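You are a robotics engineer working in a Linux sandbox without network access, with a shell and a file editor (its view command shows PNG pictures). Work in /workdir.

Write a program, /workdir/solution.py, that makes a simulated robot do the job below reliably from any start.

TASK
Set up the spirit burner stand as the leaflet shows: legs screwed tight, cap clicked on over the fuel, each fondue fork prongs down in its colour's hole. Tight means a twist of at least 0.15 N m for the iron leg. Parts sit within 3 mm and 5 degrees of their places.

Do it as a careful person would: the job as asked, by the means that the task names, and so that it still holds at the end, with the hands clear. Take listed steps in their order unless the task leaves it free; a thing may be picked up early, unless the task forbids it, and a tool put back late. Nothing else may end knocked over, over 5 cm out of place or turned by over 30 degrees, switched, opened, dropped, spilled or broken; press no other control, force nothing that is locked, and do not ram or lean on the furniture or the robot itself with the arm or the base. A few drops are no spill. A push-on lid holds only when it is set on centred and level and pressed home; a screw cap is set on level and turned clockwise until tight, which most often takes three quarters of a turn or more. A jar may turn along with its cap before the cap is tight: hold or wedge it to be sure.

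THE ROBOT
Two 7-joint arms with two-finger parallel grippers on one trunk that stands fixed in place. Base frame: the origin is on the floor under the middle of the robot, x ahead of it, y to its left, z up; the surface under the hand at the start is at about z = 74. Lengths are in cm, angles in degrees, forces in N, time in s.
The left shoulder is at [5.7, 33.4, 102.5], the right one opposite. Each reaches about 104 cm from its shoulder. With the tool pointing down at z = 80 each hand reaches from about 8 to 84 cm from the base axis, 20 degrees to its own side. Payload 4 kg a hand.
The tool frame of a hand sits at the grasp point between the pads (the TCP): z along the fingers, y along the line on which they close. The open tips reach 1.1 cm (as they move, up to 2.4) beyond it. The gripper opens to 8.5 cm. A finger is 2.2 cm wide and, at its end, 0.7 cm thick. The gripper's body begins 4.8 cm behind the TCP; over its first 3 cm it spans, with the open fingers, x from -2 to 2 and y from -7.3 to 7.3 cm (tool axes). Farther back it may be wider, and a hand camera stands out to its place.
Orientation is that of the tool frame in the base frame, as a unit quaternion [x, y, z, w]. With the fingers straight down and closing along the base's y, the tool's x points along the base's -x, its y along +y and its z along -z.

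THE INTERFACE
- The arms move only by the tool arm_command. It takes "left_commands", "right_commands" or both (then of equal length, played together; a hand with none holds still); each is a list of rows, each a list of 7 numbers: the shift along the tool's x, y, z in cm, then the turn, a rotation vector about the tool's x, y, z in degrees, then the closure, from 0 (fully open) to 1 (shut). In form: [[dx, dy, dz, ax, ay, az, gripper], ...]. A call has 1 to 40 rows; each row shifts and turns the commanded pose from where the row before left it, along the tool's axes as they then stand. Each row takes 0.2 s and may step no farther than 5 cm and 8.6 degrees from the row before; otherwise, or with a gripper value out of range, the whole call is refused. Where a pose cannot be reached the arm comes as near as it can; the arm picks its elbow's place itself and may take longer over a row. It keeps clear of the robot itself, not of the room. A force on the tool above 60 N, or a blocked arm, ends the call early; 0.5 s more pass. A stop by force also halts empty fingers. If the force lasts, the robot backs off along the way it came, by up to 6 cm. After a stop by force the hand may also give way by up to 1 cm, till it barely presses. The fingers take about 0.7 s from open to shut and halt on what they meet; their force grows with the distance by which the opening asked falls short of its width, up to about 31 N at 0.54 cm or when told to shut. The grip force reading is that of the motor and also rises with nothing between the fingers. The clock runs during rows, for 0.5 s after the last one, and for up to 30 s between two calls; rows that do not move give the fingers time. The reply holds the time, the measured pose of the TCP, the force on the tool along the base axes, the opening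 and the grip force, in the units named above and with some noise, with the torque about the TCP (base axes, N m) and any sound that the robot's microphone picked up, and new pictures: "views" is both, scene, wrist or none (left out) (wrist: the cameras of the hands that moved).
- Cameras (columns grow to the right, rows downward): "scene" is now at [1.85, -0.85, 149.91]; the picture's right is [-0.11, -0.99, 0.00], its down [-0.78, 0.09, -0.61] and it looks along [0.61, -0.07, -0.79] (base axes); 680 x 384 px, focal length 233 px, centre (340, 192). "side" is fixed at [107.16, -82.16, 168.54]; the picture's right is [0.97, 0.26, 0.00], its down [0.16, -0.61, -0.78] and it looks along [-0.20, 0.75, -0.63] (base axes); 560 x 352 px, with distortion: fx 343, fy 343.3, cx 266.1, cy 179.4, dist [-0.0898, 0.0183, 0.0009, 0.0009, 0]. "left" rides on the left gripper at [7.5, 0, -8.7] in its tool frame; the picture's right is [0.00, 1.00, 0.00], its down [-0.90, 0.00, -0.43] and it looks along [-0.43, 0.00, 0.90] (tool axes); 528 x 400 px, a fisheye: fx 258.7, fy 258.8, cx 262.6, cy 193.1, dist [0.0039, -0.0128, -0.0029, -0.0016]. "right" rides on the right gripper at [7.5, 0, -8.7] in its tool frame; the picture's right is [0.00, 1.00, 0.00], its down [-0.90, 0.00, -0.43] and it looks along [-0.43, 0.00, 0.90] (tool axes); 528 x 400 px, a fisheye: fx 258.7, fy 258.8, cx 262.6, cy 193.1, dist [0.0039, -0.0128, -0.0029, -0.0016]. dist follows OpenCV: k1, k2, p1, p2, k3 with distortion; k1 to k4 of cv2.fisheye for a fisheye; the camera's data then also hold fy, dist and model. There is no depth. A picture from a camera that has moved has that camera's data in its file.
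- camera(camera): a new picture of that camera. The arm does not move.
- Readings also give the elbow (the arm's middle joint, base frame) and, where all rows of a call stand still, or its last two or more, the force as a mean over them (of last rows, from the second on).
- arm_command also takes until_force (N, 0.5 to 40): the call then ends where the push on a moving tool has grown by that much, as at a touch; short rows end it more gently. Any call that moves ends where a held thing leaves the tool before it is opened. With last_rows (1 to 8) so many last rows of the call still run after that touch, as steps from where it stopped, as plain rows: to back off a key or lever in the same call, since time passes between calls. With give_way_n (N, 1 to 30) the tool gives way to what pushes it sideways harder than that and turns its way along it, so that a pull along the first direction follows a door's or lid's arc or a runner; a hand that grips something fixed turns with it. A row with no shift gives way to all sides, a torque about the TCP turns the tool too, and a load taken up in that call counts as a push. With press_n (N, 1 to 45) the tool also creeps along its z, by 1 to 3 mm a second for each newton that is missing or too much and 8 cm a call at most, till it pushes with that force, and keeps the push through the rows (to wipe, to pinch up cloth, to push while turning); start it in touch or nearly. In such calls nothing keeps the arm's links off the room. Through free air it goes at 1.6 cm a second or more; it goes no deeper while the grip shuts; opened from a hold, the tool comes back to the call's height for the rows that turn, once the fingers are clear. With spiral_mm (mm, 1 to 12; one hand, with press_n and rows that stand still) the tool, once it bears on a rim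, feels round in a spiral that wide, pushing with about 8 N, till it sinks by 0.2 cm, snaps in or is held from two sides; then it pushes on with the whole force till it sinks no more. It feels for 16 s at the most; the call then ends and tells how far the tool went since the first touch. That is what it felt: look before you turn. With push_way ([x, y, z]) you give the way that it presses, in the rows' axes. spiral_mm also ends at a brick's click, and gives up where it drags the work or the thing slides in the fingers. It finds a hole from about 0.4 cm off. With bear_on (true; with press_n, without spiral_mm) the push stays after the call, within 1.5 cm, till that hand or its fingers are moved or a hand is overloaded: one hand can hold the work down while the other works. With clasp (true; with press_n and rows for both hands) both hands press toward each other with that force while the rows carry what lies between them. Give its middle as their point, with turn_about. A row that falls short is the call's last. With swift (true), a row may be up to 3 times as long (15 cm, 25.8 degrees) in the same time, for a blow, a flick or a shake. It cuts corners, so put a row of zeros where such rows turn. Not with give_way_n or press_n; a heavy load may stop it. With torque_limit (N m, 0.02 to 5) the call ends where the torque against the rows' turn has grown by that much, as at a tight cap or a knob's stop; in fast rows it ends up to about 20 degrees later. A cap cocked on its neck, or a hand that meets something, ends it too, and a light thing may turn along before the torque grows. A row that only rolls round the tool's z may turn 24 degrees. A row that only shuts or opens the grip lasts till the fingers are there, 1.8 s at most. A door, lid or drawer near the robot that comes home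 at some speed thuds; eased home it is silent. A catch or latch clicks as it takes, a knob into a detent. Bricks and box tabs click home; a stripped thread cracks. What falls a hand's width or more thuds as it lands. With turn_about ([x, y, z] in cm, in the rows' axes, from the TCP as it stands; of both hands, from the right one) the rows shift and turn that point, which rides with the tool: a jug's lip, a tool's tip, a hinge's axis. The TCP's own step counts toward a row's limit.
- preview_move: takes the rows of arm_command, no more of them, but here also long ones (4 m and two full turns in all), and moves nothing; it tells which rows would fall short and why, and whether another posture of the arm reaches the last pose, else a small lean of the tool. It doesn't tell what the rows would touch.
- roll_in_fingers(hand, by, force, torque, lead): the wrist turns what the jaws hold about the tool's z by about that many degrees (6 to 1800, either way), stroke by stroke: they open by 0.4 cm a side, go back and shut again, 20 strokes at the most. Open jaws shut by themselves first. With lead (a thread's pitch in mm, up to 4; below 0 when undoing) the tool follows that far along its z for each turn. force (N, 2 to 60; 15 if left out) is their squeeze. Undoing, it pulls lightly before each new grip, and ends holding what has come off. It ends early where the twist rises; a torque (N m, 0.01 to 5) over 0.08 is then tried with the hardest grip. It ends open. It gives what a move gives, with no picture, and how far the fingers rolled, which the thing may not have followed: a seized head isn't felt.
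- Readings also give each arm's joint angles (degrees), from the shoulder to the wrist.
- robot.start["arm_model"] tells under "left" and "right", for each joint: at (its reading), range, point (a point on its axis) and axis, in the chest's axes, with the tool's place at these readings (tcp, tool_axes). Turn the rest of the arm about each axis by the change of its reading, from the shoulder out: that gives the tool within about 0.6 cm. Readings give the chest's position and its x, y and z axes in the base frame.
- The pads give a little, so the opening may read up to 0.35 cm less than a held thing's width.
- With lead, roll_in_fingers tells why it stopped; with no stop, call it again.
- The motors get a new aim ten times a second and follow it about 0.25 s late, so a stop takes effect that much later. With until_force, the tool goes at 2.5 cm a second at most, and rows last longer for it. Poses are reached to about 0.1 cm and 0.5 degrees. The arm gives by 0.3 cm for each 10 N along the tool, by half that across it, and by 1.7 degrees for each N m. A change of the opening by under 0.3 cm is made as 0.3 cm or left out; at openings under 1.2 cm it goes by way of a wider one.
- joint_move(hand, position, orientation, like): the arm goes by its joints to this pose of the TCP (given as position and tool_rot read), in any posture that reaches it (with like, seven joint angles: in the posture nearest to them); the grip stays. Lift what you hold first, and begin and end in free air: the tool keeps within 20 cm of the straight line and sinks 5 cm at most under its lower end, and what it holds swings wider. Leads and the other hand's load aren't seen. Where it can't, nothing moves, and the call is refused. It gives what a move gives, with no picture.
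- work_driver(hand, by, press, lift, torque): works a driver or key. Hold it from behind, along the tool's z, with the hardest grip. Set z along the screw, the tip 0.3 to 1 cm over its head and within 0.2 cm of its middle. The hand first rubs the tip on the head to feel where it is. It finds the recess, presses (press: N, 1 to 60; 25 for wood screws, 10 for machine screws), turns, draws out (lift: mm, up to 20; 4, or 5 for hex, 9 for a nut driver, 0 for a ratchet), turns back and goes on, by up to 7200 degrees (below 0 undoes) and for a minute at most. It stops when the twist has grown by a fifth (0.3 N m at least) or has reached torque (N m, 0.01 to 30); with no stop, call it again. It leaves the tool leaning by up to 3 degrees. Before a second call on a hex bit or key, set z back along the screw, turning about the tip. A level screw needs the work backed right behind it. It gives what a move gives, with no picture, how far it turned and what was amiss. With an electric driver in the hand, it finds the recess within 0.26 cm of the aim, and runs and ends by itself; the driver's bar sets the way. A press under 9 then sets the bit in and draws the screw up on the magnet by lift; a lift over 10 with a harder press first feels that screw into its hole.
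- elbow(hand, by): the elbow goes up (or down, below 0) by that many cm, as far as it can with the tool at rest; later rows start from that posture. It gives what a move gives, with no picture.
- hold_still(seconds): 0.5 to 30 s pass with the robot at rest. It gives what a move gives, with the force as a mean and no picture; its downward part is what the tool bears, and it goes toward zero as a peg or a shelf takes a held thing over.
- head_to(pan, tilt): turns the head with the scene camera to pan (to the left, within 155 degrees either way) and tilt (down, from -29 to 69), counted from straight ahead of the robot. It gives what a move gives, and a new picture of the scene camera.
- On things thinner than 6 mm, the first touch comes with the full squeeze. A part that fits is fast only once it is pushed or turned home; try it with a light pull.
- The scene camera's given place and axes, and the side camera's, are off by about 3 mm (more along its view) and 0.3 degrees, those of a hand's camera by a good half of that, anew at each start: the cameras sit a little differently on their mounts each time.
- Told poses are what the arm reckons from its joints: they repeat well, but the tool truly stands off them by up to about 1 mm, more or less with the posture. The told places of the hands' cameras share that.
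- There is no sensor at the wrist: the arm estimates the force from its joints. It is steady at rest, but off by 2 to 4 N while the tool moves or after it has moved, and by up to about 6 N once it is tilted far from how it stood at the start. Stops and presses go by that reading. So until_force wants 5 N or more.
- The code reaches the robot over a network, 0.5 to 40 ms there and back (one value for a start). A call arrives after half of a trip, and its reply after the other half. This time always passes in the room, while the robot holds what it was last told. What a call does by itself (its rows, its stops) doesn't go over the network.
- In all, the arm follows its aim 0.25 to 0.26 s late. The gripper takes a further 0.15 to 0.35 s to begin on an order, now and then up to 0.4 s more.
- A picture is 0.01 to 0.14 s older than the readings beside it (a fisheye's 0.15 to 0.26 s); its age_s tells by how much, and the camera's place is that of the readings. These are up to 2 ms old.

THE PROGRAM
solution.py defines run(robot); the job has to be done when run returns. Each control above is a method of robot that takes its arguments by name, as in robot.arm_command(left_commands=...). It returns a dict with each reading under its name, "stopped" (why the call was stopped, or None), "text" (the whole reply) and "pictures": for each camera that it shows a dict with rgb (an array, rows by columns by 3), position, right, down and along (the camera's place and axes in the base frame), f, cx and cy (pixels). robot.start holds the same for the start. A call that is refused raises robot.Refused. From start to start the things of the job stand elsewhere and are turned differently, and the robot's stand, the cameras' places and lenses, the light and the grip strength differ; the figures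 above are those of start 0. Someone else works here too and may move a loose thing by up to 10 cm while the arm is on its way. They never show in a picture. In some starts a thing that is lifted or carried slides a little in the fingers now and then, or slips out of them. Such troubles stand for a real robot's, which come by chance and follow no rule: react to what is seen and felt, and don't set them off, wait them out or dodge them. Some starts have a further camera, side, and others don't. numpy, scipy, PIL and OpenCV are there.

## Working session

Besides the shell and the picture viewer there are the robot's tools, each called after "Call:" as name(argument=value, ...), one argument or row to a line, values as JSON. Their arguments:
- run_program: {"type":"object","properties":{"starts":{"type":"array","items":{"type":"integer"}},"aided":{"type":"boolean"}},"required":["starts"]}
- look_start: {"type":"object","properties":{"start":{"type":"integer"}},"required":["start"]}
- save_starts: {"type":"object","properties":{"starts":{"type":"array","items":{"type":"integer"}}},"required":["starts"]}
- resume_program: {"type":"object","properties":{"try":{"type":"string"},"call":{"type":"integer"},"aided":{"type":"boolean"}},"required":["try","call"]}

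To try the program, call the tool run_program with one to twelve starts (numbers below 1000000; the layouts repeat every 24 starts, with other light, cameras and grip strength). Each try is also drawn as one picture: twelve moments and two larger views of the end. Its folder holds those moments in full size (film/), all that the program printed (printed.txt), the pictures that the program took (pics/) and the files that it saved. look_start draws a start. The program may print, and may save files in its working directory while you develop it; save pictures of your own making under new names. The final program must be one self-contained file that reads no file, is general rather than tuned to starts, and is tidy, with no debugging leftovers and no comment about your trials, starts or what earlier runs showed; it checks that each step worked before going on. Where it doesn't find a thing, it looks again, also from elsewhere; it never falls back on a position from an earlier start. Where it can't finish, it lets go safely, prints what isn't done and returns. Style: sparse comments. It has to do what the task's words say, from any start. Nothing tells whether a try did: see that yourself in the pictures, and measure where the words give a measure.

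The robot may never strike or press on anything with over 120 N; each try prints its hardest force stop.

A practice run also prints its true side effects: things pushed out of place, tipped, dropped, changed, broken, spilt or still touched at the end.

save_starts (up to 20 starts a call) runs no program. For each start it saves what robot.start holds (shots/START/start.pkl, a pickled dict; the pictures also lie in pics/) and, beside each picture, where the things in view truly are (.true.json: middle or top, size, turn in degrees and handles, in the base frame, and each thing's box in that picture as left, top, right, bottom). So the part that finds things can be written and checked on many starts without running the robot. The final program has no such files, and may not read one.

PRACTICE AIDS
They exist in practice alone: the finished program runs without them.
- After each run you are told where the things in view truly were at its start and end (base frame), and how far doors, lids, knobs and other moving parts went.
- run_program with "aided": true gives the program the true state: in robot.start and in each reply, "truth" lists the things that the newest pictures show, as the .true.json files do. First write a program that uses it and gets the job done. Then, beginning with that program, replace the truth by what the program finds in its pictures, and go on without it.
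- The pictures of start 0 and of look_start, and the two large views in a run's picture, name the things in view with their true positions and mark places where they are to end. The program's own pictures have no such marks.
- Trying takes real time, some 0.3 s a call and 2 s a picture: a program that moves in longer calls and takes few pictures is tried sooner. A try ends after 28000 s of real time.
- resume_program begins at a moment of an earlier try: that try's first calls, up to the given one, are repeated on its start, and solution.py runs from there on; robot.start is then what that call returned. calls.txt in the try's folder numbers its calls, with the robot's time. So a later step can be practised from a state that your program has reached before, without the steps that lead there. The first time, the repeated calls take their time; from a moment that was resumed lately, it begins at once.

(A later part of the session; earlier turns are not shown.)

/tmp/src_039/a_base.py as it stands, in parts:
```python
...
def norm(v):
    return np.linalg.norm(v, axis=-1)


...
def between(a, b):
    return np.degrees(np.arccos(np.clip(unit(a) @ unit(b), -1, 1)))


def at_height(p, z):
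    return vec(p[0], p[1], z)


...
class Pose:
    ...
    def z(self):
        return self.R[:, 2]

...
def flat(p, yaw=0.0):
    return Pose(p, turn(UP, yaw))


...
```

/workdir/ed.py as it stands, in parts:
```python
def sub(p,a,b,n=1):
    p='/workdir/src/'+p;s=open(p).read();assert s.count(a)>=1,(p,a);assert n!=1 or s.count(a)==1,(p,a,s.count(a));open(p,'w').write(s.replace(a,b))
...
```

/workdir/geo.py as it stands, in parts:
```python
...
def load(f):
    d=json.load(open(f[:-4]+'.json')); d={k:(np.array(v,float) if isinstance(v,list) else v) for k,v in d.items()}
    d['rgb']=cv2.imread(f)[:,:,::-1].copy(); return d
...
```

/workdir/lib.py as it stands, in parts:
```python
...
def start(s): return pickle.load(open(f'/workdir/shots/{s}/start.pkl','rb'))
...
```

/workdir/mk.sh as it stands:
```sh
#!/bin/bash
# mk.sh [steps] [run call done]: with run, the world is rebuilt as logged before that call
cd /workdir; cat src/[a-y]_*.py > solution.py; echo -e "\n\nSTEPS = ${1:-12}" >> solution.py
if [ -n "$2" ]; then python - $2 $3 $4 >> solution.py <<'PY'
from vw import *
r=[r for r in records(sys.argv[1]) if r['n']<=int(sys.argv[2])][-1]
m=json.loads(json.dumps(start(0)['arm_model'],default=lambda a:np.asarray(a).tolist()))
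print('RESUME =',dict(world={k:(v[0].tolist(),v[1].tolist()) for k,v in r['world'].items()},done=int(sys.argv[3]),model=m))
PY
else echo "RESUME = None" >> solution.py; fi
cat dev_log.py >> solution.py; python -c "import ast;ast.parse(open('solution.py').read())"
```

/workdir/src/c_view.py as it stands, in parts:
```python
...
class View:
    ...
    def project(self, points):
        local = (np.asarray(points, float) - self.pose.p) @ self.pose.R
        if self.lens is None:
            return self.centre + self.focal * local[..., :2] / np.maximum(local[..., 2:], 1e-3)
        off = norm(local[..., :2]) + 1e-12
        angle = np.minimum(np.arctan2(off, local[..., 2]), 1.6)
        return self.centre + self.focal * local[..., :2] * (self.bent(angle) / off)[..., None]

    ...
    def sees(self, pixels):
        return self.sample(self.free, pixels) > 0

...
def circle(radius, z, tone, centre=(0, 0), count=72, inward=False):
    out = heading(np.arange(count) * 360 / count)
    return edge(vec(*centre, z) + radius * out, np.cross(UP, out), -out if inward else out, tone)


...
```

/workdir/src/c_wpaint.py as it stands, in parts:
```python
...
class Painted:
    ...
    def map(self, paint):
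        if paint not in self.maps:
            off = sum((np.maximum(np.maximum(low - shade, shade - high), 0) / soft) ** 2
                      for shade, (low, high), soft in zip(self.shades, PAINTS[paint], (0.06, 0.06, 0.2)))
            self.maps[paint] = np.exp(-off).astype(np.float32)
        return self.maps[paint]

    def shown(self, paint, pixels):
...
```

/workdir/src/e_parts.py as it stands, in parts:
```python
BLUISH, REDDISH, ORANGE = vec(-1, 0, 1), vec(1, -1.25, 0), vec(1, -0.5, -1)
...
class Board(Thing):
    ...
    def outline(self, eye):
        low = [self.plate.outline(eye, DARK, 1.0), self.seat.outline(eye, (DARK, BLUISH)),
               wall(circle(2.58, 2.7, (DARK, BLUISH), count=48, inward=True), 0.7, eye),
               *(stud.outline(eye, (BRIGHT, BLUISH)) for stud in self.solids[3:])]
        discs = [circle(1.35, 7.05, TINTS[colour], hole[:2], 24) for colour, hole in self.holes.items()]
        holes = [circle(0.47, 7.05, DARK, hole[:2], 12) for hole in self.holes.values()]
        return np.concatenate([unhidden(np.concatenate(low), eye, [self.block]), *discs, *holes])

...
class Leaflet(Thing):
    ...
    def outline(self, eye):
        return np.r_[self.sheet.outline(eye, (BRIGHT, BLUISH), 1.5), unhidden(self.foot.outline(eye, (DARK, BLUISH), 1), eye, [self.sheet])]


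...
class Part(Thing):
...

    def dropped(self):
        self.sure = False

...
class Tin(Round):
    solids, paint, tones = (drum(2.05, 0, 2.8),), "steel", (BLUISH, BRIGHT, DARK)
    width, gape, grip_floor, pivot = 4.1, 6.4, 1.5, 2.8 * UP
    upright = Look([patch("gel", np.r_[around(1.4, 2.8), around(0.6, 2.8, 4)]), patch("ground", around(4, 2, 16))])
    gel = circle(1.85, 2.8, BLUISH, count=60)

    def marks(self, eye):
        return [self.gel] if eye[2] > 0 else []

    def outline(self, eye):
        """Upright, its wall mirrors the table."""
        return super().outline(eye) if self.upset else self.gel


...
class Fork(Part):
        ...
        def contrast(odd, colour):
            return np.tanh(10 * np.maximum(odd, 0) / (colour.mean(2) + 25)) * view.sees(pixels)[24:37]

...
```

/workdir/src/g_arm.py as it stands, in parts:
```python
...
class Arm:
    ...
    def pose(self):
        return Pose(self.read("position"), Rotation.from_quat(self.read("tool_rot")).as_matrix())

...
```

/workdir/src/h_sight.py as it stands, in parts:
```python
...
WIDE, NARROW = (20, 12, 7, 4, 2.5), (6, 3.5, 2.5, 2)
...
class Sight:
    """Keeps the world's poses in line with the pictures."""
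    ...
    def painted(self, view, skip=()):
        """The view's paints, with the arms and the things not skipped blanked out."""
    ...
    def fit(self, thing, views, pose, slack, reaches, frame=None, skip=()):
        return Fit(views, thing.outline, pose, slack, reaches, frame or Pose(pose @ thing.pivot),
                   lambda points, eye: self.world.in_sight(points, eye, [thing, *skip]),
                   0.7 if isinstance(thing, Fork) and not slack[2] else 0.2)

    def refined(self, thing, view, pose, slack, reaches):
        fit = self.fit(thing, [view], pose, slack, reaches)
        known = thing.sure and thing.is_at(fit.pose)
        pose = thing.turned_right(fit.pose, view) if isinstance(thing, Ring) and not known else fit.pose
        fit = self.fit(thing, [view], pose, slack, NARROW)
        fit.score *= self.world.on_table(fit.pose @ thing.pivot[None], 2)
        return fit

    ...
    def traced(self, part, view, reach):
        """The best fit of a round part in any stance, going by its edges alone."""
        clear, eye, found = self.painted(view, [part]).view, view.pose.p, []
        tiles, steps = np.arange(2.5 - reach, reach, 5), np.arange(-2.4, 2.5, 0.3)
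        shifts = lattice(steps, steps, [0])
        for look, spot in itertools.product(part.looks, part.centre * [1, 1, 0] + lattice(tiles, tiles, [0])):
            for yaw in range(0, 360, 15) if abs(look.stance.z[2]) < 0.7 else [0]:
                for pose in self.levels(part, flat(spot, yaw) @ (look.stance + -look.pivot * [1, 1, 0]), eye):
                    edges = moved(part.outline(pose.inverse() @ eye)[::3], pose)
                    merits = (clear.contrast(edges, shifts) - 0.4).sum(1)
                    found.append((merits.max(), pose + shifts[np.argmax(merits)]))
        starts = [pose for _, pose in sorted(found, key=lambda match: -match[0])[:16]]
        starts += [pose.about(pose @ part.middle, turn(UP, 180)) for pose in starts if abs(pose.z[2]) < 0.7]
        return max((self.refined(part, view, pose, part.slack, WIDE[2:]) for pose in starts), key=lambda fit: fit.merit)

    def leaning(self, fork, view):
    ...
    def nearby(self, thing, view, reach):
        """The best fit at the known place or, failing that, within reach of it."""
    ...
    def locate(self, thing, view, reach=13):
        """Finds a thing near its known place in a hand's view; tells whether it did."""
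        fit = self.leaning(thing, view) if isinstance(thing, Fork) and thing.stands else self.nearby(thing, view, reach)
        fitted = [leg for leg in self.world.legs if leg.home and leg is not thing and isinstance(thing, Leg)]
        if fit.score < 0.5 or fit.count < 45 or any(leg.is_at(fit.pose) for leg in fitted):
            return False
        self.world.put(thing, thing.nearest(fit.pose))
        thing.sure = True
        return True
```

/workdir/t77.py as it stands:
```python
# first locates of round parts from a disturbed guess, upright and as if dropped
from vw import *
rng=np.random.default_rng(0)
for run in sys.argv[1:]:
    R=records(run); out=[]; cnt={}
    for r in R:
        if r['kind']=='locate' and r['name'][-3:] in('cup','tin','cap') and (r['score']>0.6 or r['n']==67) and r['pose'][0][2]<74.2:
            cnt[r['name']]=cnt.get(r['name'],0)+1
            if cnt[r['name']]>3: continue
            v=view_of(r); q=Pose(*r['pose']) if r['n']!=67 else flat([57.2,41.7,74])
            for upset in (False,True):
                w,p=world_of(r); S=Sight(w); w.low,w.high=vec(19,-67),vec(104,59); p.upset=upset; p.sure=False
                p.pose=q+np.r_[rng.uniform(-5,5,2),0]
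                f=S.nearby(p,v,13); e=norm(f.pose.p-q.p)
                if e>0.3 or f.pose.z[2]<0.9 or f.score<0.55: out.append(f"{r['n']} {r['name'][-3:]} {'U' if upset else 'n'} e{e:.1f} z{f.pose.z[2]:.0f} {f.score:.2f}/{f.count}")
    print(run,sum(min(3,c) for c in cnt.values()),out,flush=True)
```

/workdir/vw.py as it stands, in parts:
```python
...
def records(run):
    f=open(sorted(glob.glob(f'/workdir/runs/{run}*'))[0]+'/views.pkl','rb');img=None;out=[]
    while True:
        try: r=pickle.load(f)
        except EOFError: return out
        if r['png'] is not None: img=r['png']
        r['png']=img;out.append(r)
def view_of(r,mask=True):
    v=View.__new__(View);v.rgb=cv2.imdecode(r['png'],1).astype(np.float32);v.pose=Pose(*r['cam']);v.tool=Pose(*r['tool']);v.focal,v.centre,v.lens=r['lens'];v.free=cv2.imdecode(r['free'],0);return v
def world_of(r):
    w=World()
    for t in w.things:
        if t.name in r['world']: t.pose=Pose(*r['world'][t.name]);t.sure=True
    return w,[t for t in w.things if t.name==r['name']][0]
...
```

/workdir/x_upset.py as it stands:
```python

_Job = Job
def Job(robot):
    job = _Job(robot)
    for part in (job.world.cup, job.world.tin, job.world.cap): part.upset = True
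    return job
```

View /workdir/v/a.png

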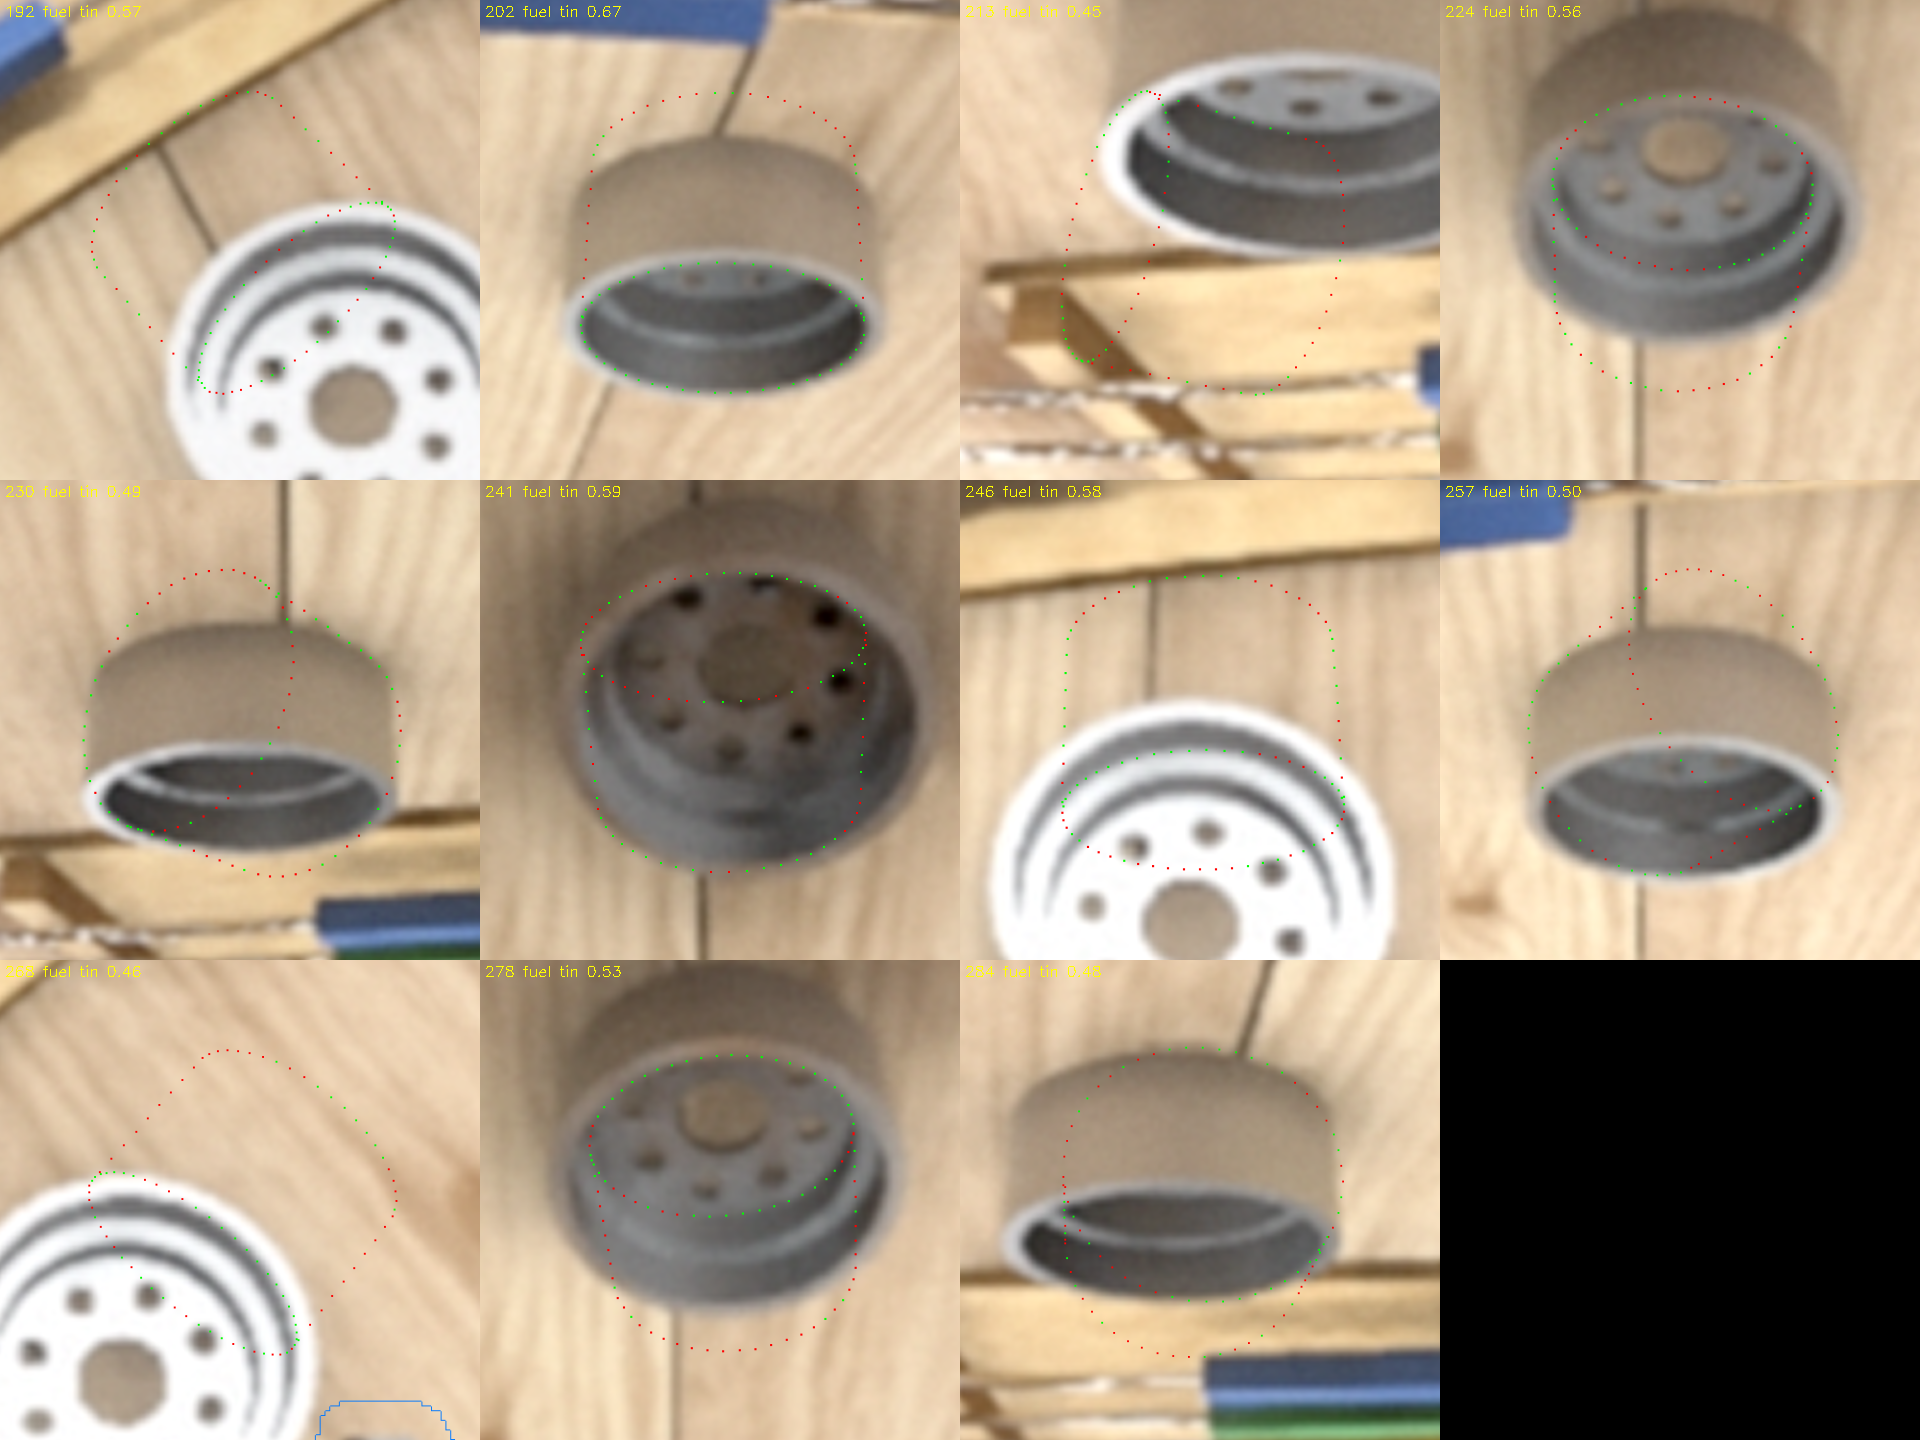

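```bash
cd /workdir && PYTHONPATH=. python - <<'EOF'
from ed import *
sub('e_parts.py','''        """Upright, its wall mirrors the table."""
        return super().outline(eye) if self.upset else self.gel
''','''        """Its wall mirrors the table, so the gel alone serves where it shows well."""
        return self.gel if eye[2] - self.height > 0.6 * norm(eye[:2]) else super().outline(eye)
''')
sub('e_parts.py','circle(1.85, 2.8, BLUISH, count=60)','circle(1.85, 2.8, BLUISH, count=84)')
sub('h_sight.py','''        if fit.score < 0.5 or fit.count < 45''','''        if fit.score < (0.62 if thing.upset and not thing.sure else 0.5) or fit.count < 45''')
EOF
cat > t71.py <<'EOF'
from vw import *
rng=np.random.default_rng(0)
for s in map(int,sys.argv[1:]):
    R=pickle.load(open(f'runs/039_start{s}/wide.pkl','rb'))
    for r in R:
        if r['kind']=='wide' or 'tin' not in r['name']: continue
        v=view_of(r);w,p=world_of(r);S=Sight(w);p.upset=True
        plan=p.pose; p.pose=flat(at_height(plan.p,74)+np.r_[rng.uniform(-5,5,2),0]);p.sure=False
        f=S.nearby(p,v,13)
        print(s,r['n'],r['kind'][0],f"sc {f.score:.2f}/{f.count} off {between(f.pose.z,plan.z):.0f} err {norm(f.pose@p.middle-plan@p.middle):.2f} elev {90-between(v.pose.p-plan@p.middle,plan.z):.0f}")
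EOF
sed -i "s/ and (r\['score'\]>0.6 or r\['n'\]==67)/ and r['score']>0.6/; s/ if r\['n'\]!=67 else flat(\[57.2,41.7,74\])//; s/f.score<0.55/f.score<0.63/" t77.py
(python t71.py 3 13 16 > /tmp/o1.txt; python t77.py 040_start122 040_start126 037_start121 037_start125 >> /tmp/o1.txt) & python t77.py 037_start127 037_start129 037_start132 037_start133 037_start137 037_start139 > /tmp/o2.txt; wait; cat /tmp/o1.txt /tmp/o2.txt
```

```text
3 106 c sc 0.76/177 off 3 err 0.98 elev 16
3 111 v sc 0.77/66 off 88 err 0.84 elev 10
3 115 v sc 1.00/84 off 2 err 0.94 elev 56
3 122 v sc 0.85/68 off 5 err 0.78 elev 4
13 104 c sc 0.96/84 off 2 err 3.01 elev 71
13 109 v sc 0.67/176 off 1 err 3.13 elev 33
13 113 v sc 0.76/93 off 4 err 3.11 elev -32
13 117 v sc 0.81/68 off 179 err 3.05 elev 4
13 253 c sc 0.86/83 off 5 err 3.17 elev -58
13 256 c sc 0.72/69 off 5 err 3.33 elev -65
16 101 c sc 1.00/84 off 0 err 0.33 elev 71
16 107 v sc 0.78/177 off 0 err 0.32 elev 33
16 111 v sc 0.83/93 off 2 err 0.26 elev -27
16 114 v sc 0.86/64 off 180 err 0.28 elev 4
040_start122 9 []
040_start126 9 []
037_start121 9 []
037_start125 9 []
037_start127 9 []
037_start129 9 []
037_start132 9 []
037_start133 9 []
037_start137 9 []
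037_start139 9 []
```

```bash
cd /workdir && cat > mkup.sh <<'EOF'
./mk.sh 3 && python - <<'PY' >> solution.py
from lib import *
m=json.loads(json.dumps(start(0)['arm_model'],default=lambda a:np.asarray(a).tolist()))
print('RESUME =',dict(world={},done=0,model=m))
PY
cat x_upset.py >> solution.py
EOF
bash mkup.sh
```

```text
(no output)
```

Call:
resume_program(
  try="039_start3",
  call=382,
  aided=true,
)

```text
start 3: the program ran to its end; ended at 1890 s after 724 calls; force stops 0; side effects: none; picture: runs/043_start3/film.png
truly, at the start (base frame, cm): fondue board middle [56.3, 2.9, 77.5], turned 8.0 degrees; burner cup middle [78.4, -37.2, 75.2], turned 92.0 degrees; fuel tin middle [79.6, -16.5, 75.4], turned 102.0 degrees; pot ring middle [58.3, 41.0, 74.7], turned -94.0 degrees; small caquelon middle [81.6, 40.7, 77.4], turned -45.0 degrees; red dipping fork middle [53.4, -14.6, 76.1], turned -81.0 degrees; yellow dipping fork middle [54.0, -18.8, 76.1], turned -81.0 degrees; green dipping fork middle [54.7, -22.9, 76.1], turned -81.0 degrees; blue dipping fork middle [55.4, -27.1, 76.1], turned -81.0 degrees; iron leg middle [45.1, 19.1, 75.3], turned 104.0 degrees; iron leg middle [38.7, 22.7, 75.3], turned -70.0 degrees; iron leg middle [57.3, 21.3, 75.3], turned 48.0 degrees; burner cap middle [58.7, -43.9, 75.1], turned -179.0 degrees; fork rest middle [52.4, -21.2, 75.0], turned -81.0 degrees
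truly, at the end (base frame, cm): fondue board middle [56.3, 2.9, 77.5], turned 8.0 degrees; burner cup middle [52.6, 2.4, 77.2], turned -169.0 degrees; fuel tin middle [52.6, 2.4, 77.8], turned -27.0 degrees; pot ring middle [58.3, 41.0, 74.7], turned -94.0 degrees; small caquelon middle [81.6, 40.7, 77.4], turned -45.0 degrees; red dipping fork middle [53.4, -14.6, 76.1], turned -81.0 degrees; yellow dipping fork middle [54.0, -18.8, 76.1], turned -81.0 degrees; green dipping fork middle [54.7, -22.9, 76.1], turned -81.0 degrees; blue dipping fork middle [55.4, -27.1, 76.1], turned -81.0 degrees; iron leg middle [64.3, 26.9, 75.3], turned 30.0 degrees; iron leg middle [48.6, 27.3, 75.3], turned -150.0 degrees; iron leg middle [57.3, 21.3, 75.3], turned 48.0 degrees; burner cap middle [52.6, 2.4, 78.5], turned -141.0 degrees
806 s: the burner cup met something on the way down
the burner cup met something on the way down
980 s: the burner cup has moved
1074 s: the burner cup is not where it was
1292 s: the fuel tin is not where it was
1396 s: the fuel tin has moved
1424 s: the fuel tin is not where it was
1543 s: no way is found to bring the fuel tin to its place
end 1890 s, cpu 230 s, calls 724
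```

Call:
resume_program(
  try="039_start13",
  call=388,
  aided=true,
)

```text
start 13: the program ran to its end; ended at 1228 s after 333 calls; force stops 0; side effects: none; picture: runs/044_start13/film.png
truly, at the start (base frame, cm): fondue board middle [62.5, -0.9, 77.5], turned 87.0 degrees; burner cup middle [41.2, 29.8, 75.2], turned 167.0 degrees; fuel tin middle [75.5, 40.8, 75.4], turned -117.0 degrees; pot ring middle [79.4, -40.6, 74.7], turned -67.0 degrees; small caquelon middle [41.5, -39.5, 77.4], turned 84.0 degrees; red dipping fork middle [68.3, 17.7, 76.1], turned 89.0 degrees; yellow dipping fork middle [68.4, 21.9, 76.1], turned 89.0 degrees; green dipping fork middle [68.4, 26.1, 76.1], turned 89.0 degrees; blue dipping fork middle [68.5, 30.3, 76.1], turned 89.0 degrees; iron leg middle [85.6, -4.9, 75.3], turned -52.0 degrees; iron leg middle [75.1, -24.1, 75.3], turned -135.0 degrees; iron leg middle [56.9, -24.0, 75.3], turned -12.0 degrees; burner cap middle [46.2, -2.2, 75.1], turned -125.0 degrees; leaflet middle [31.1, -4.5, 87.3], turned 90.0 degrees
truly, at the end (base frame, cm): fondue board middle [62.4, -0.9, 77.5], turned 86.0 degrees; burner cup middle [62.3, -4.6, 77.2], turned -153.0 degrees; fuel tin middle [54.2, 19.9, 76.1], turned 3.0 degrees; pot ring middle [79.4, -40.6, 74.7], turned -67.0 degrees; small caquelon middle [41.5, -39.5, 77.4], turned 84.0 degrees; red dipping fork middle [68.3, 17.7, 76.1], turned 89.0 degrees; yellow dipping fork middle [68.4, 21.9, 76.1], turned 89.0 degrees; green dipping fork middle [68.4, 26.1, 76.1], turned 89.0 degrees; blue dipping fork middle [68.5, 30.3, 76.1], turned 89.0 degrees; iron leg middle [85.6, -4.9, 75.3], turned -52.0 degrees; iron leg middle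 [75.1, -24.1, 75.3], turned -135.0 degrees; iron leg middle [56.9, -24.0, 75.3], turned -12.0 degrees; burner cap middle [67.7, -21.8, 76.9], turned 30.0 degrees
919 s: the fuel tin has moved
1011 s: the fuel tin is not where it was
1063 s: the fuel tin has moved
1094 s: the fuel tin has moved
1122 s: the fuel tin has moved
1145 s: the fuel tin has moved
1183 s: the fuel tin has moved
1215 s: the fuel tin has moved
Not done: fit the fuel tin; fit the burner cap; check the stand
end 1228 s, cpu 120 s, calls 333
```

```bash
cd /workdir && grep "tin" runs/044_start13/log.txt | grep -v survey | cut -c1-130 | head -40; python vw.py 044_start13 $(grep "locate fuel tin" runs/044_start13/log.txt | sed -n 1,16p | sed 's/.*c\([0-9]*\)\].*/\1/')
```

```text
[619s c21]   locate fuel tin True 0.63/93 at [ 51.99 -30.96  76.05] by [-0.57 -1.01 -0.  ] 89.9deg
[892s c185] grasp fuel tin right cost 7.9 tilt 45 to [46. -6. 74.]
[919s c192]   locate fuel tin True 0.58/92 at [ 53.01 -31.78  76.05] by [ 1.02 -0.83 -0.  ] 130.1deg
[919s c192] !! 919 s: the fuel tin has moved
[996s c240] grasp fuel tin right cost 8.5 tilt 35 to [ 49. -18.  74.]
[1011s c246]   locate fuel tin False 0.48/81 at [ 54.47 -23.64  76.05] by [1.46 8.14 0.  ] 177.4deg
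[1011s c246] !! 1011 s: the fuel tin is not where it was
[1035s c258]   locate fuel tin False 0.57/68 at [ 49.32 -29.22  76.05] by [-3.7   2.56  0.  ] 138.0deg
[1045s c262]   locate fuel tin True 0.62/50 at [ 53.77 -23.66  76.05] by [0.76 8.12 0.  ] 166.0deg
[1045s c262] grasp fuel tin right cost 5.4 tilt 0 to [46.   -6.   76.05]
[1063s c267]   locate fuel tin True 0.50/92 at [ 53.93 -25.04  76.05] by [ 0.16 -1.38  0.  ] 49.6deg
[1063s c267] !! 1063 s: the fuel tin has moved
[1078s c273] grasp fuel tin right cost 5.7 tilt 0 to [46.   -6.   76.05]
[1094s c278]   locate fuel tin True 0.56/77 at [ 51.12 -20.63  76.05] by [-2.81  4.4   0.  ] 71.6deg
[1094s c278] !! 1094 s: the fuel tin has moved
[1111s c284] grasp fuel tin right cost 5.8 tilt 0 to [46.   -6.   76.05]
[1122s c289]   locate fuel tin True 0.79/68 at [ 54.75 -16.11  76.15] by [3.63 4.52 0.1 ] 175.8deg
[1122s c289] !! 1122 s: the fuel tin has moved
[1135s c295] grasp fuel tin right cost 6.4 tilt 1 to [46.   -6.   76.05]
[1145s c300]   locate fuel tin True 0.50/64 at [ 55.25 -15.49  78.05] by [0.5  0.62 1.9 ] 1.4deg
[1145s c300] !! 1145 s: the fuel tin has moved
[1169s c311]   locate fuel tin True 0.71/68 at [ 54.41 -15.26  78.05] by [-0.84  0.23 -0.  ] 0.5deg
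[1169s c311] grasp fuel tin right cost 11.6 tilt 25 to [ 46. -24.  74.]
[1183s c316]   locate fuel tin True 0.61/92 at [62.6  -5.17 78.76] by [ 8.18 10.09  0.71] 115.0deg
[1183s c316] !! 1183 s: the fuel tin has moved
[1201s c323] grasp fuel tin left cost 9.1 tilt 49 to [46. -3. 74.]
[1215s c329]   locate fuel tin True 0.74/68 at [ 58.73 -14.46  79.14] by [-3.87 -9.28  0.38] 115.7deg
[1215s c329] !! 1215 s: the fuel tin has moved
[1222s c331] !! Not done: fit the fuel tin; fit the burner cap; check the stand
```

View /workdir/v/a.png

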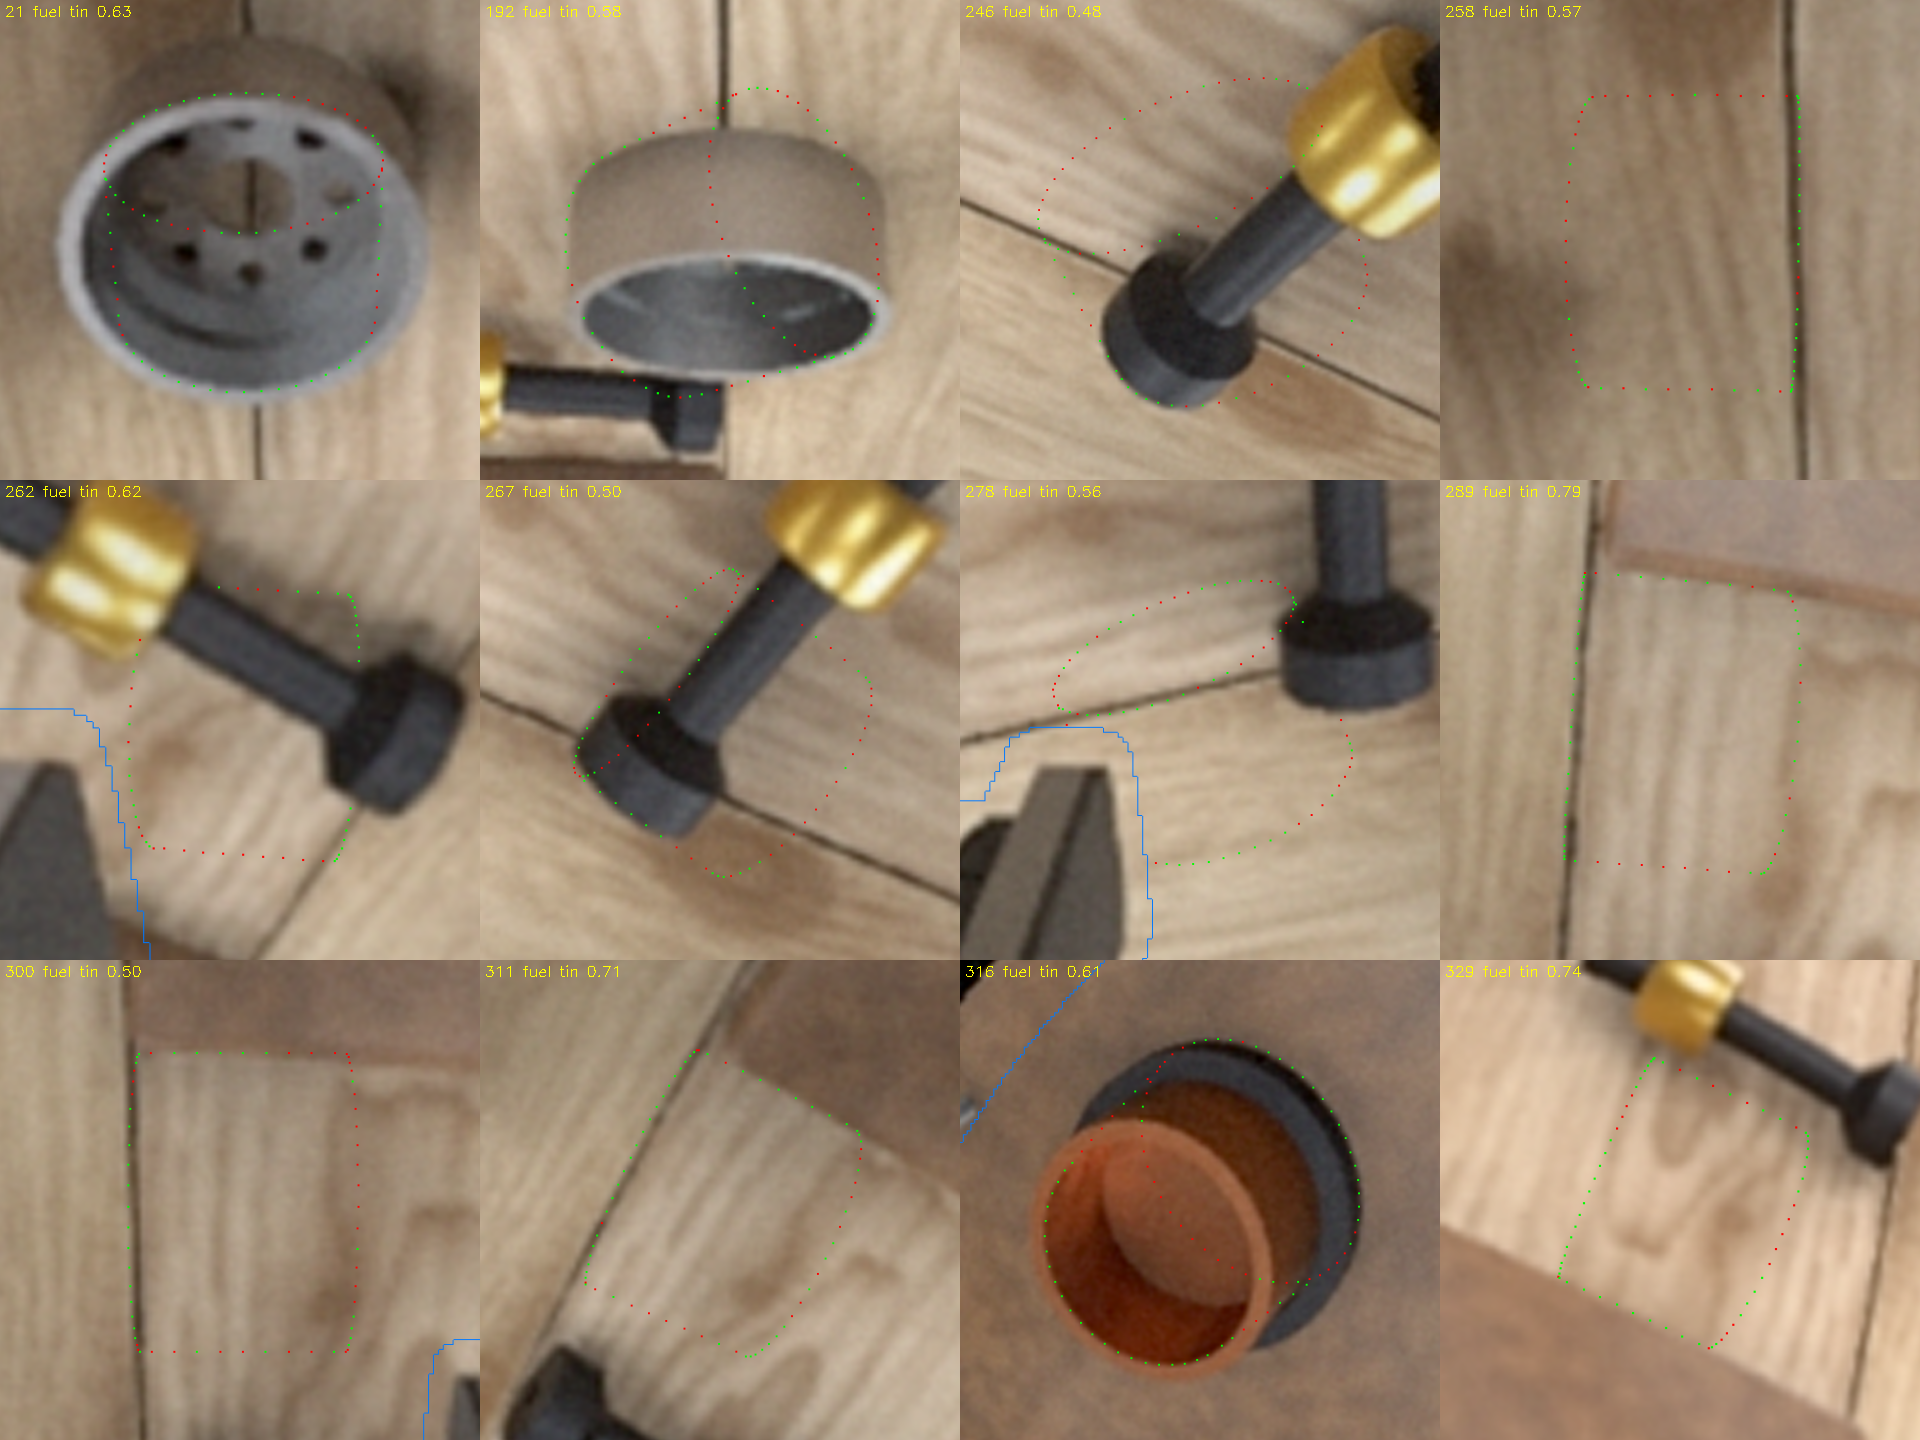

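```bash
cd /workdir && cat > t78.py <<'EOF'
from vw import *
import collections
D=collections.defaultdict(list)
def frac(S,p,v,q):
    P=S.painted(v,[p]); px=v.project(q@(p.middle+0.7*(p.skin-p.middle))); s=P.view.sees(px)
    return (P.shown(p.paint,px)*s).sum()/max(s.sum(),1)
for run in ('041_start16','042_start3','043_start3','044_start13'):
    for r in records(run):
        if r['kind']!='locate' or r['name'][-3:] not in('cup','tin','cap') or r['score']<.5: continue
        w,p=world_of(r);q=Pose(*r['pose'])
        if q.z[2]>.7: continue
        T=[t for t in r['truth'] if t['name']==r['name']]; ok=bool(T) and norm(q@p.middle-T[0]['centre'])<.8
        D[r['name'],ok if T or 'tin' in r['name'] else '?'].append((round(frac(Sight(w),p,view_of(r),q),2),round(r['score'],2)))
for s in (3,13,16,35):
    for r in pickle.load(open(f'runs/039_start{s}/wide.pkl','rb')):
        T=[t for t in r['truth'] if t['name']==r['name']]
        if r['kind']=='wide' or not T: continue
        w,p=world_of(r);q=p.pose+(np.array(T[0]['centre'])-p.centre)
        D[r['name'],'039'].append((round(frac(Sight(w),p,view_of(r),q),2),s))
for k in sorted(D,key=str): print(k,' '.join(f'{a:.2f}:{b}' for a,b in sorted(D[k])[:22]))
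EOF
python t78.py
```

```text
('burner cap', '039') 0.13:35 0.47:35 0.48:3 0.55:35 0.60:13 0.63:13 0.65:3 0.65:35 0.71:16 0.75:16 0.87:3 0.87:16 0.88:13 0.90:13 0.91:13 0.92:13 0.93:13 0.94:13 0.96:13 0.98:3 1.00:13 1.00:13
('burner cap', '?') 0.87:0.51
('burner cap', np.False_) 0.00:0.57 0.02:0.59 0.19:0.53 0.53:0.56 0.68:0.51
('burner cap', np.True_) 0.51:0.71 0.57:0.73 0.58:0.76 0.60:0.82 0.64:0.86 0.65:0.79 0.72:0.92 0.80:0.74 0.82:0.7 0.83:0.76 0.84:0.82 0.85:0.94 0.86:0.77 0.87:0.84 0.93:0.93 0.97:0.92 0.98:0.73 0.98:0.77 0.98:0.81 0.98:0.94 0.99:0.66 0.99:0.76
('burner cup', '039') 0.49:35 0.55:16 0.73:3 0.73:35 0.80:13 0.82:13 0.85:3 0.85:35 0.89:16 0.90:3 0.90:35 0.92:3 0.92:3 0.92:13 0.97:13 0.97:13 0.97:16 0.98:3 0.98:13 0.98:35 0.99:3 1.00:13
('burner cup', '?') 0.72:0.87 0.73:0.81 0.81:0.8 0.82:0.76 0.94:0.55 0.94:0.64 0.97:0.9 1.00:0.85
('burner cup', np.False_) 0.70:0.53 0.82:0.63 0.88:0.6 1.00:0.53 1.00:0.55 1.00:0.57 1.00:0.58 1.00:0.59 1.00:0.61
('burner cup', np.True_) 0.01:0.87 0.21:0.58 0.55:0.9 0.62:0.87 0.64:0.85 0.67:0.78 0.68:0.84 0.71:0.74 0.72:0.82 0.78:0.69 0.81:0.72 0.81:0.73 0.81:0.79 0.84:0.79 0.85:0.8 0.87:0.77 0.89:0.74 0.89:0.77 0.90:0.84 0.94:0.84 0.96:0.89 0.99:0.87
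('fuel tin', '039') 0.68:16 0.74:13 0.84:16 0.90:13 0.94:16 0.95:3 0.96:13 0.98:13 1.00:3 1.00:3 1.00:3 1.00:13 1.00:13 1.00:16
('fuel tin', np.False_) 0.00:0.53 0.00:0.57 0.00:0.61 0.02:0.54 0.04:0.56 0.10:0.74 0.14:0.5 0.14:0.56 0.15:0.79 0.18:0.69 0.20:0.51 0.21:0.51 0.21:0.59 0.22:0.52 0.22:0.71 0.23:0.55 0.24:0.5 0.26:0.51 0.27:0.53 0.29:0.62 0.30:0.5 0.32:0.59
('fuel tin', np.True_) 0.65:0.9 0.75:0.75 0.76:0.84 0.76:0.87 0.80:0.91 0.83:0.91 0.84:0.85 0.85:0.81 0.93:0.86 0.97:0.62 1.00:0.79 1.00:0.79 1.00:0.83 1.00:1.0
```

```bash
cd /workdir && PYTHONPATH=. python - <<'EOF'
from ed import *
sub('h_sight.py','''        return max((self.refined(part, view, pose, part.slack, WIDE[2:]) for pose in starts), key=lambda fit: fit.merit)
''','''        fits = [self.refined(part, view, pose, part.slack, WIDE[2:]) for pose in starts]
        return max(fits, key=lambda fit: (part.fills(fit.pose, painted), fit.merit))
''')
sub('h_sight.py','''        clear, eye, found = self.painted(view, [part]).view, view.pose.p, []''','''        painted, eye, found = self.painted(view, [part]), view.pose.p, []''')
sub('h_sight.py','''clear.contrast(''','''painted.view.contrast(''')
sub('h_sight.py','''going by its edges alone."""''','''sought by its edges."""''')
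sub('h_sight.py','''        if fit.score < (0.62 if thing.upset and not thing.sure else 0.5) or fit.count < 45''','''        if thing.upset and reach and (fit.score < 0.6 or not thing.fills(fit.pose, self.painted(view, [thing]))):
            return False
        if fit.score < 0.5 or fit.count < 45''')
sub('e_parts.py','''    def dropped(self):
        self.sure, self.upset''','''    def fills(self, pose, painted):
        """Whether it is upright or its paint shows within its outline."""
        pixels = painted.view.project(pose @ (0.3 * self.middle + 0.7 * self.skin))
        seen = painted.view.sees(pixels)
        return pose.z[2] > 0.7 or painted.shown(self.paint, pixels) @ seen > 0.4 * seen.sum()

    def dropped(self):
        self.sure, self.upset''')
EOF
grep "cup\|!!" runs/043_start3/log.txt | grep -v survey | cut -c1-150 | head -50
```

```text
[610s c21]   locate burner cup True 0.85/98 at [ 69.99 -30.06  74.35] by [ 0.08 -0.07 -1.65] 180.0deg
[690s c64] grasp burner cup right cost 5.8 tilt 45 to [ 61.   -33.    76.45]
[718s c71]   locate burner cup True 0.81/98 at [ 70.01 -30.    74.35] by [ 0.02  0.05 -0.  ] 0.0deg
[722s c74]   locate burner cup True 0.80/98 at [ 70.02 -29.88  74.35] by [ 0.    0.12 -0.  ] 0.0deg
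[727s c77]   locate burner cup True 0.64/74 at [ 69.99 -29.8   74.35] by [-0.03  0.08  0.  ] 0.0deg
[734s c85]     fit burner cup hand 0.82/50 [ 0.   -0.    0.02 -0.   -0.02 -0.  ] sd [0.01 0.02 0.01 0.19 0.15 0.2 ]
[734s c85]     fit burner cup hand 0.86/50 [-0.08 -0.    0.18 -0.06  3.84  0.  ] sd [0.12 0.04 0.03 0.38 0.55 0.5 ]
[742s c90]     fit burner cup hand 1.00/50 [-0.   -0.   -0.02 -0.   -0.04 -0.  ] sd [0.01 0.02 0.05 0.2  0.14 0.19]
[748s c95]   LOWERED burner cup -0.02 off [ 0.04 -0.08] F [-0.1  1.6  0.9]
[753s c99]   locate burner cup True 0.87/99 at [ 61.7  -35.25  76.45] by [ 0.7  -0.25 -0.  ] 0.2deg
[753s c99] grasp burner cup right cost 6.0 tilt 45 to [ 58. -36.  74.]
[774s c106]   locate burner cup True 0.73/147 at [ 61.68 -35.11  76.45] by [-0.02  0.14 -0.  ] 1.3deg
[779s c109]   locate burner cup True 0.77/147 at [ 61.67 -35.16  76.45] by [-0.01 -0.04 -0.  ] 1.0deg
[783s c112]   locate burner cup True 0.82/74 at [ 61.64 -35.18  76.45] by [-0.03 -0.02 -0.  ] 0.3deg
[791s c120]     fit burner cup hand 0.51/49 [ 0.   -0.01  0.02 -0.    0.    0.  ] sd [0.01 0.02 0.06 0.2  0.15 0.19]
[791s c120]     fit burner cup hand 0.82/50 [ 0.22 -0.02  0.45  0.    3.02  0.07] sd [0.03 0.03 0.13 0.5  0.63 0.37]
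[804s c126]     fit burner cup hand 0.94/50 [ 0.    0.01  0.04  0.   -0.02 -0.  ] sd [0.01 0.03 0.01 0.19 0.14 0.2 ]
[806s c127]   LOWERED burner cup 1.99 off [0.02 0.1 ] F [0.1 0.  0.2]
[806s c127] !! 806 s: the burner cup met something on the way down
[810s c131]     fit burner cup hand 0.90/50 [ 0.    0.    0.01  0.   -0.03 -0.  ] sd [0.01 0.02 0.01 0.19 0.14 0.2 ]
[812s c132]   LOWERED burner cup 2.07 off [-0.07 -0.03] F [ 0.  -0.3  2.6]
[816s c135] !! the burner cup met something on the way down
[835s c144]   locate burner cup False 0.57/98 at [ 55.25 -38.22  76.45] by [ 0.31 -2.23  0.45] 113.1deg
[846s c147]   locate burner cup False 0.59/99 at [ 53.7  -34.5   76.45] by [-1.24  1.49  0.45] 144.8deg
[851s c150]   locate burner cup False 0.55/98 at [ 53.72 -34.46  76.45] by [-1.21  1.53  0.45] 140.8deg
[862s c153]   locate burner cup False 0.61/99 at [ 55.21 -38.19  76.45] by [ 0.27 -2.2   0.45] 114.0deg
[919s c175]   locate burner cup False 0.58/98 at [ 54.11 -38.07  76.45] by [-3.94 -0.3   0.  ] 121.3deg
[932s c179]   locate burner cup False 0.60/98 at [ 54.91 -36.66  74.35] by [-3.14  1.11 -2.1 ] 90.0deg
[954s c187]   locate burner cup False 0.53/98 at [ 54.96 -38.24  76.45] by [-1.89 -1.02  2.1 ] 118.7deg
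[966s c191]   locate burner cup True 0.63/98 at [ 52.58 -33.3   76.45] by [-4.27  3.92  2.1 ] 140.8deg
[966s c191] grasp burner cup right cost 7.0 tilt 35 to [ 58. -36.  74.]
[980s c197]   locate burner cup True 0.53/99 at [ 55.22 -37.01  76.45] by [ 2.64 -3.71 -0.  ] 109.0deg
[980s c197] !! 980 s: the burner cup has moved
[1058s c244] grasp burner cup right cost 7.3 tilt 25 to [ 61. -36.  74.]
[1074s c250]   locate burner cup False 0.46/94 at [ 57.88 -27.58  78.  ] by [2.66 9.43 1.55] 172.3deg
[1074s c250] !! 1074 s: the burner cup is not where it was
[1098s c260]   locate burner cup True 0.84/98 at [ 39.   -21.27  74.35] by [ 0.3   0.31 -2.1 ] 90.0deg
[1098s c260] grasp burner cup right cost 6.7 tilt 45 to [37.    0.   76.45]
[1125s c266]   locate burner cup True 0.87/95 at [ 38.86 -21.28  74.35] by [-0.14 -0.   -0.  ] 0.0deg
[1130s c269]   locate burner cup True 0.58/90 at [ 38.72 -21.29  74.35] by [-0.14 -0.02 -0.  ] 0.0deg
[1136s c272]   locate burner cup True 0.87/60 at [ 38.81 -21.32  74.35] by [ 0.09 -0.02 -0.  ] 0.0deg
[1143s c280]     fit burner cup hand 0.95/40 [-0.01  0.01  0.22 -0.   -0.01 -0.  ] sd [0.01 0.02 0.06 0.2  0.15 0.2 ]
[1154s c286]     fit burner cup hand 0.75/40 [ 0.    0.    0.02  0.    0.   -0.  ] sd [0.01 0.02 0.02 0.2  0.15 0.2 ]
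[1154s c286]     fit burner cup hand 0.78/40 [-0.01  0.01  0.06  0.   -3.65 -0.01] sd [0.1  0.02 0.02 0.5  3.31 0.5 ]
[1161s c292]   LOWERED burner cup 0.02 off [-0.06 -0.05] F [1.3 0.5 0.6]
[1164s c296]   locate burner cup True 0.76/94 at [37.52 -2.01 76.45] by [-0.48 -0.28  0.  ] 30.0deg
[1164s c296] grasp burner cup right cost 7.4 tilt 45 to [37. -6. 74.]
[1180s c303]   locate burner cup True 0.69/147 at [37.31 -1.81 76.45] by [-0.2  0.2 -0. ] 0.8deg
[1187s c306]   locate burner cup True 0.74/146 at [37.34 -1.83 76.45] by [ 0.03 -0.02 -0.  ] 0.9deg
[1192s c309]   locate burner cup True 0.78/74 at [37.32 -1.81 76.45] by [-0.02  0.02 -0.  ] 0.1deg
```

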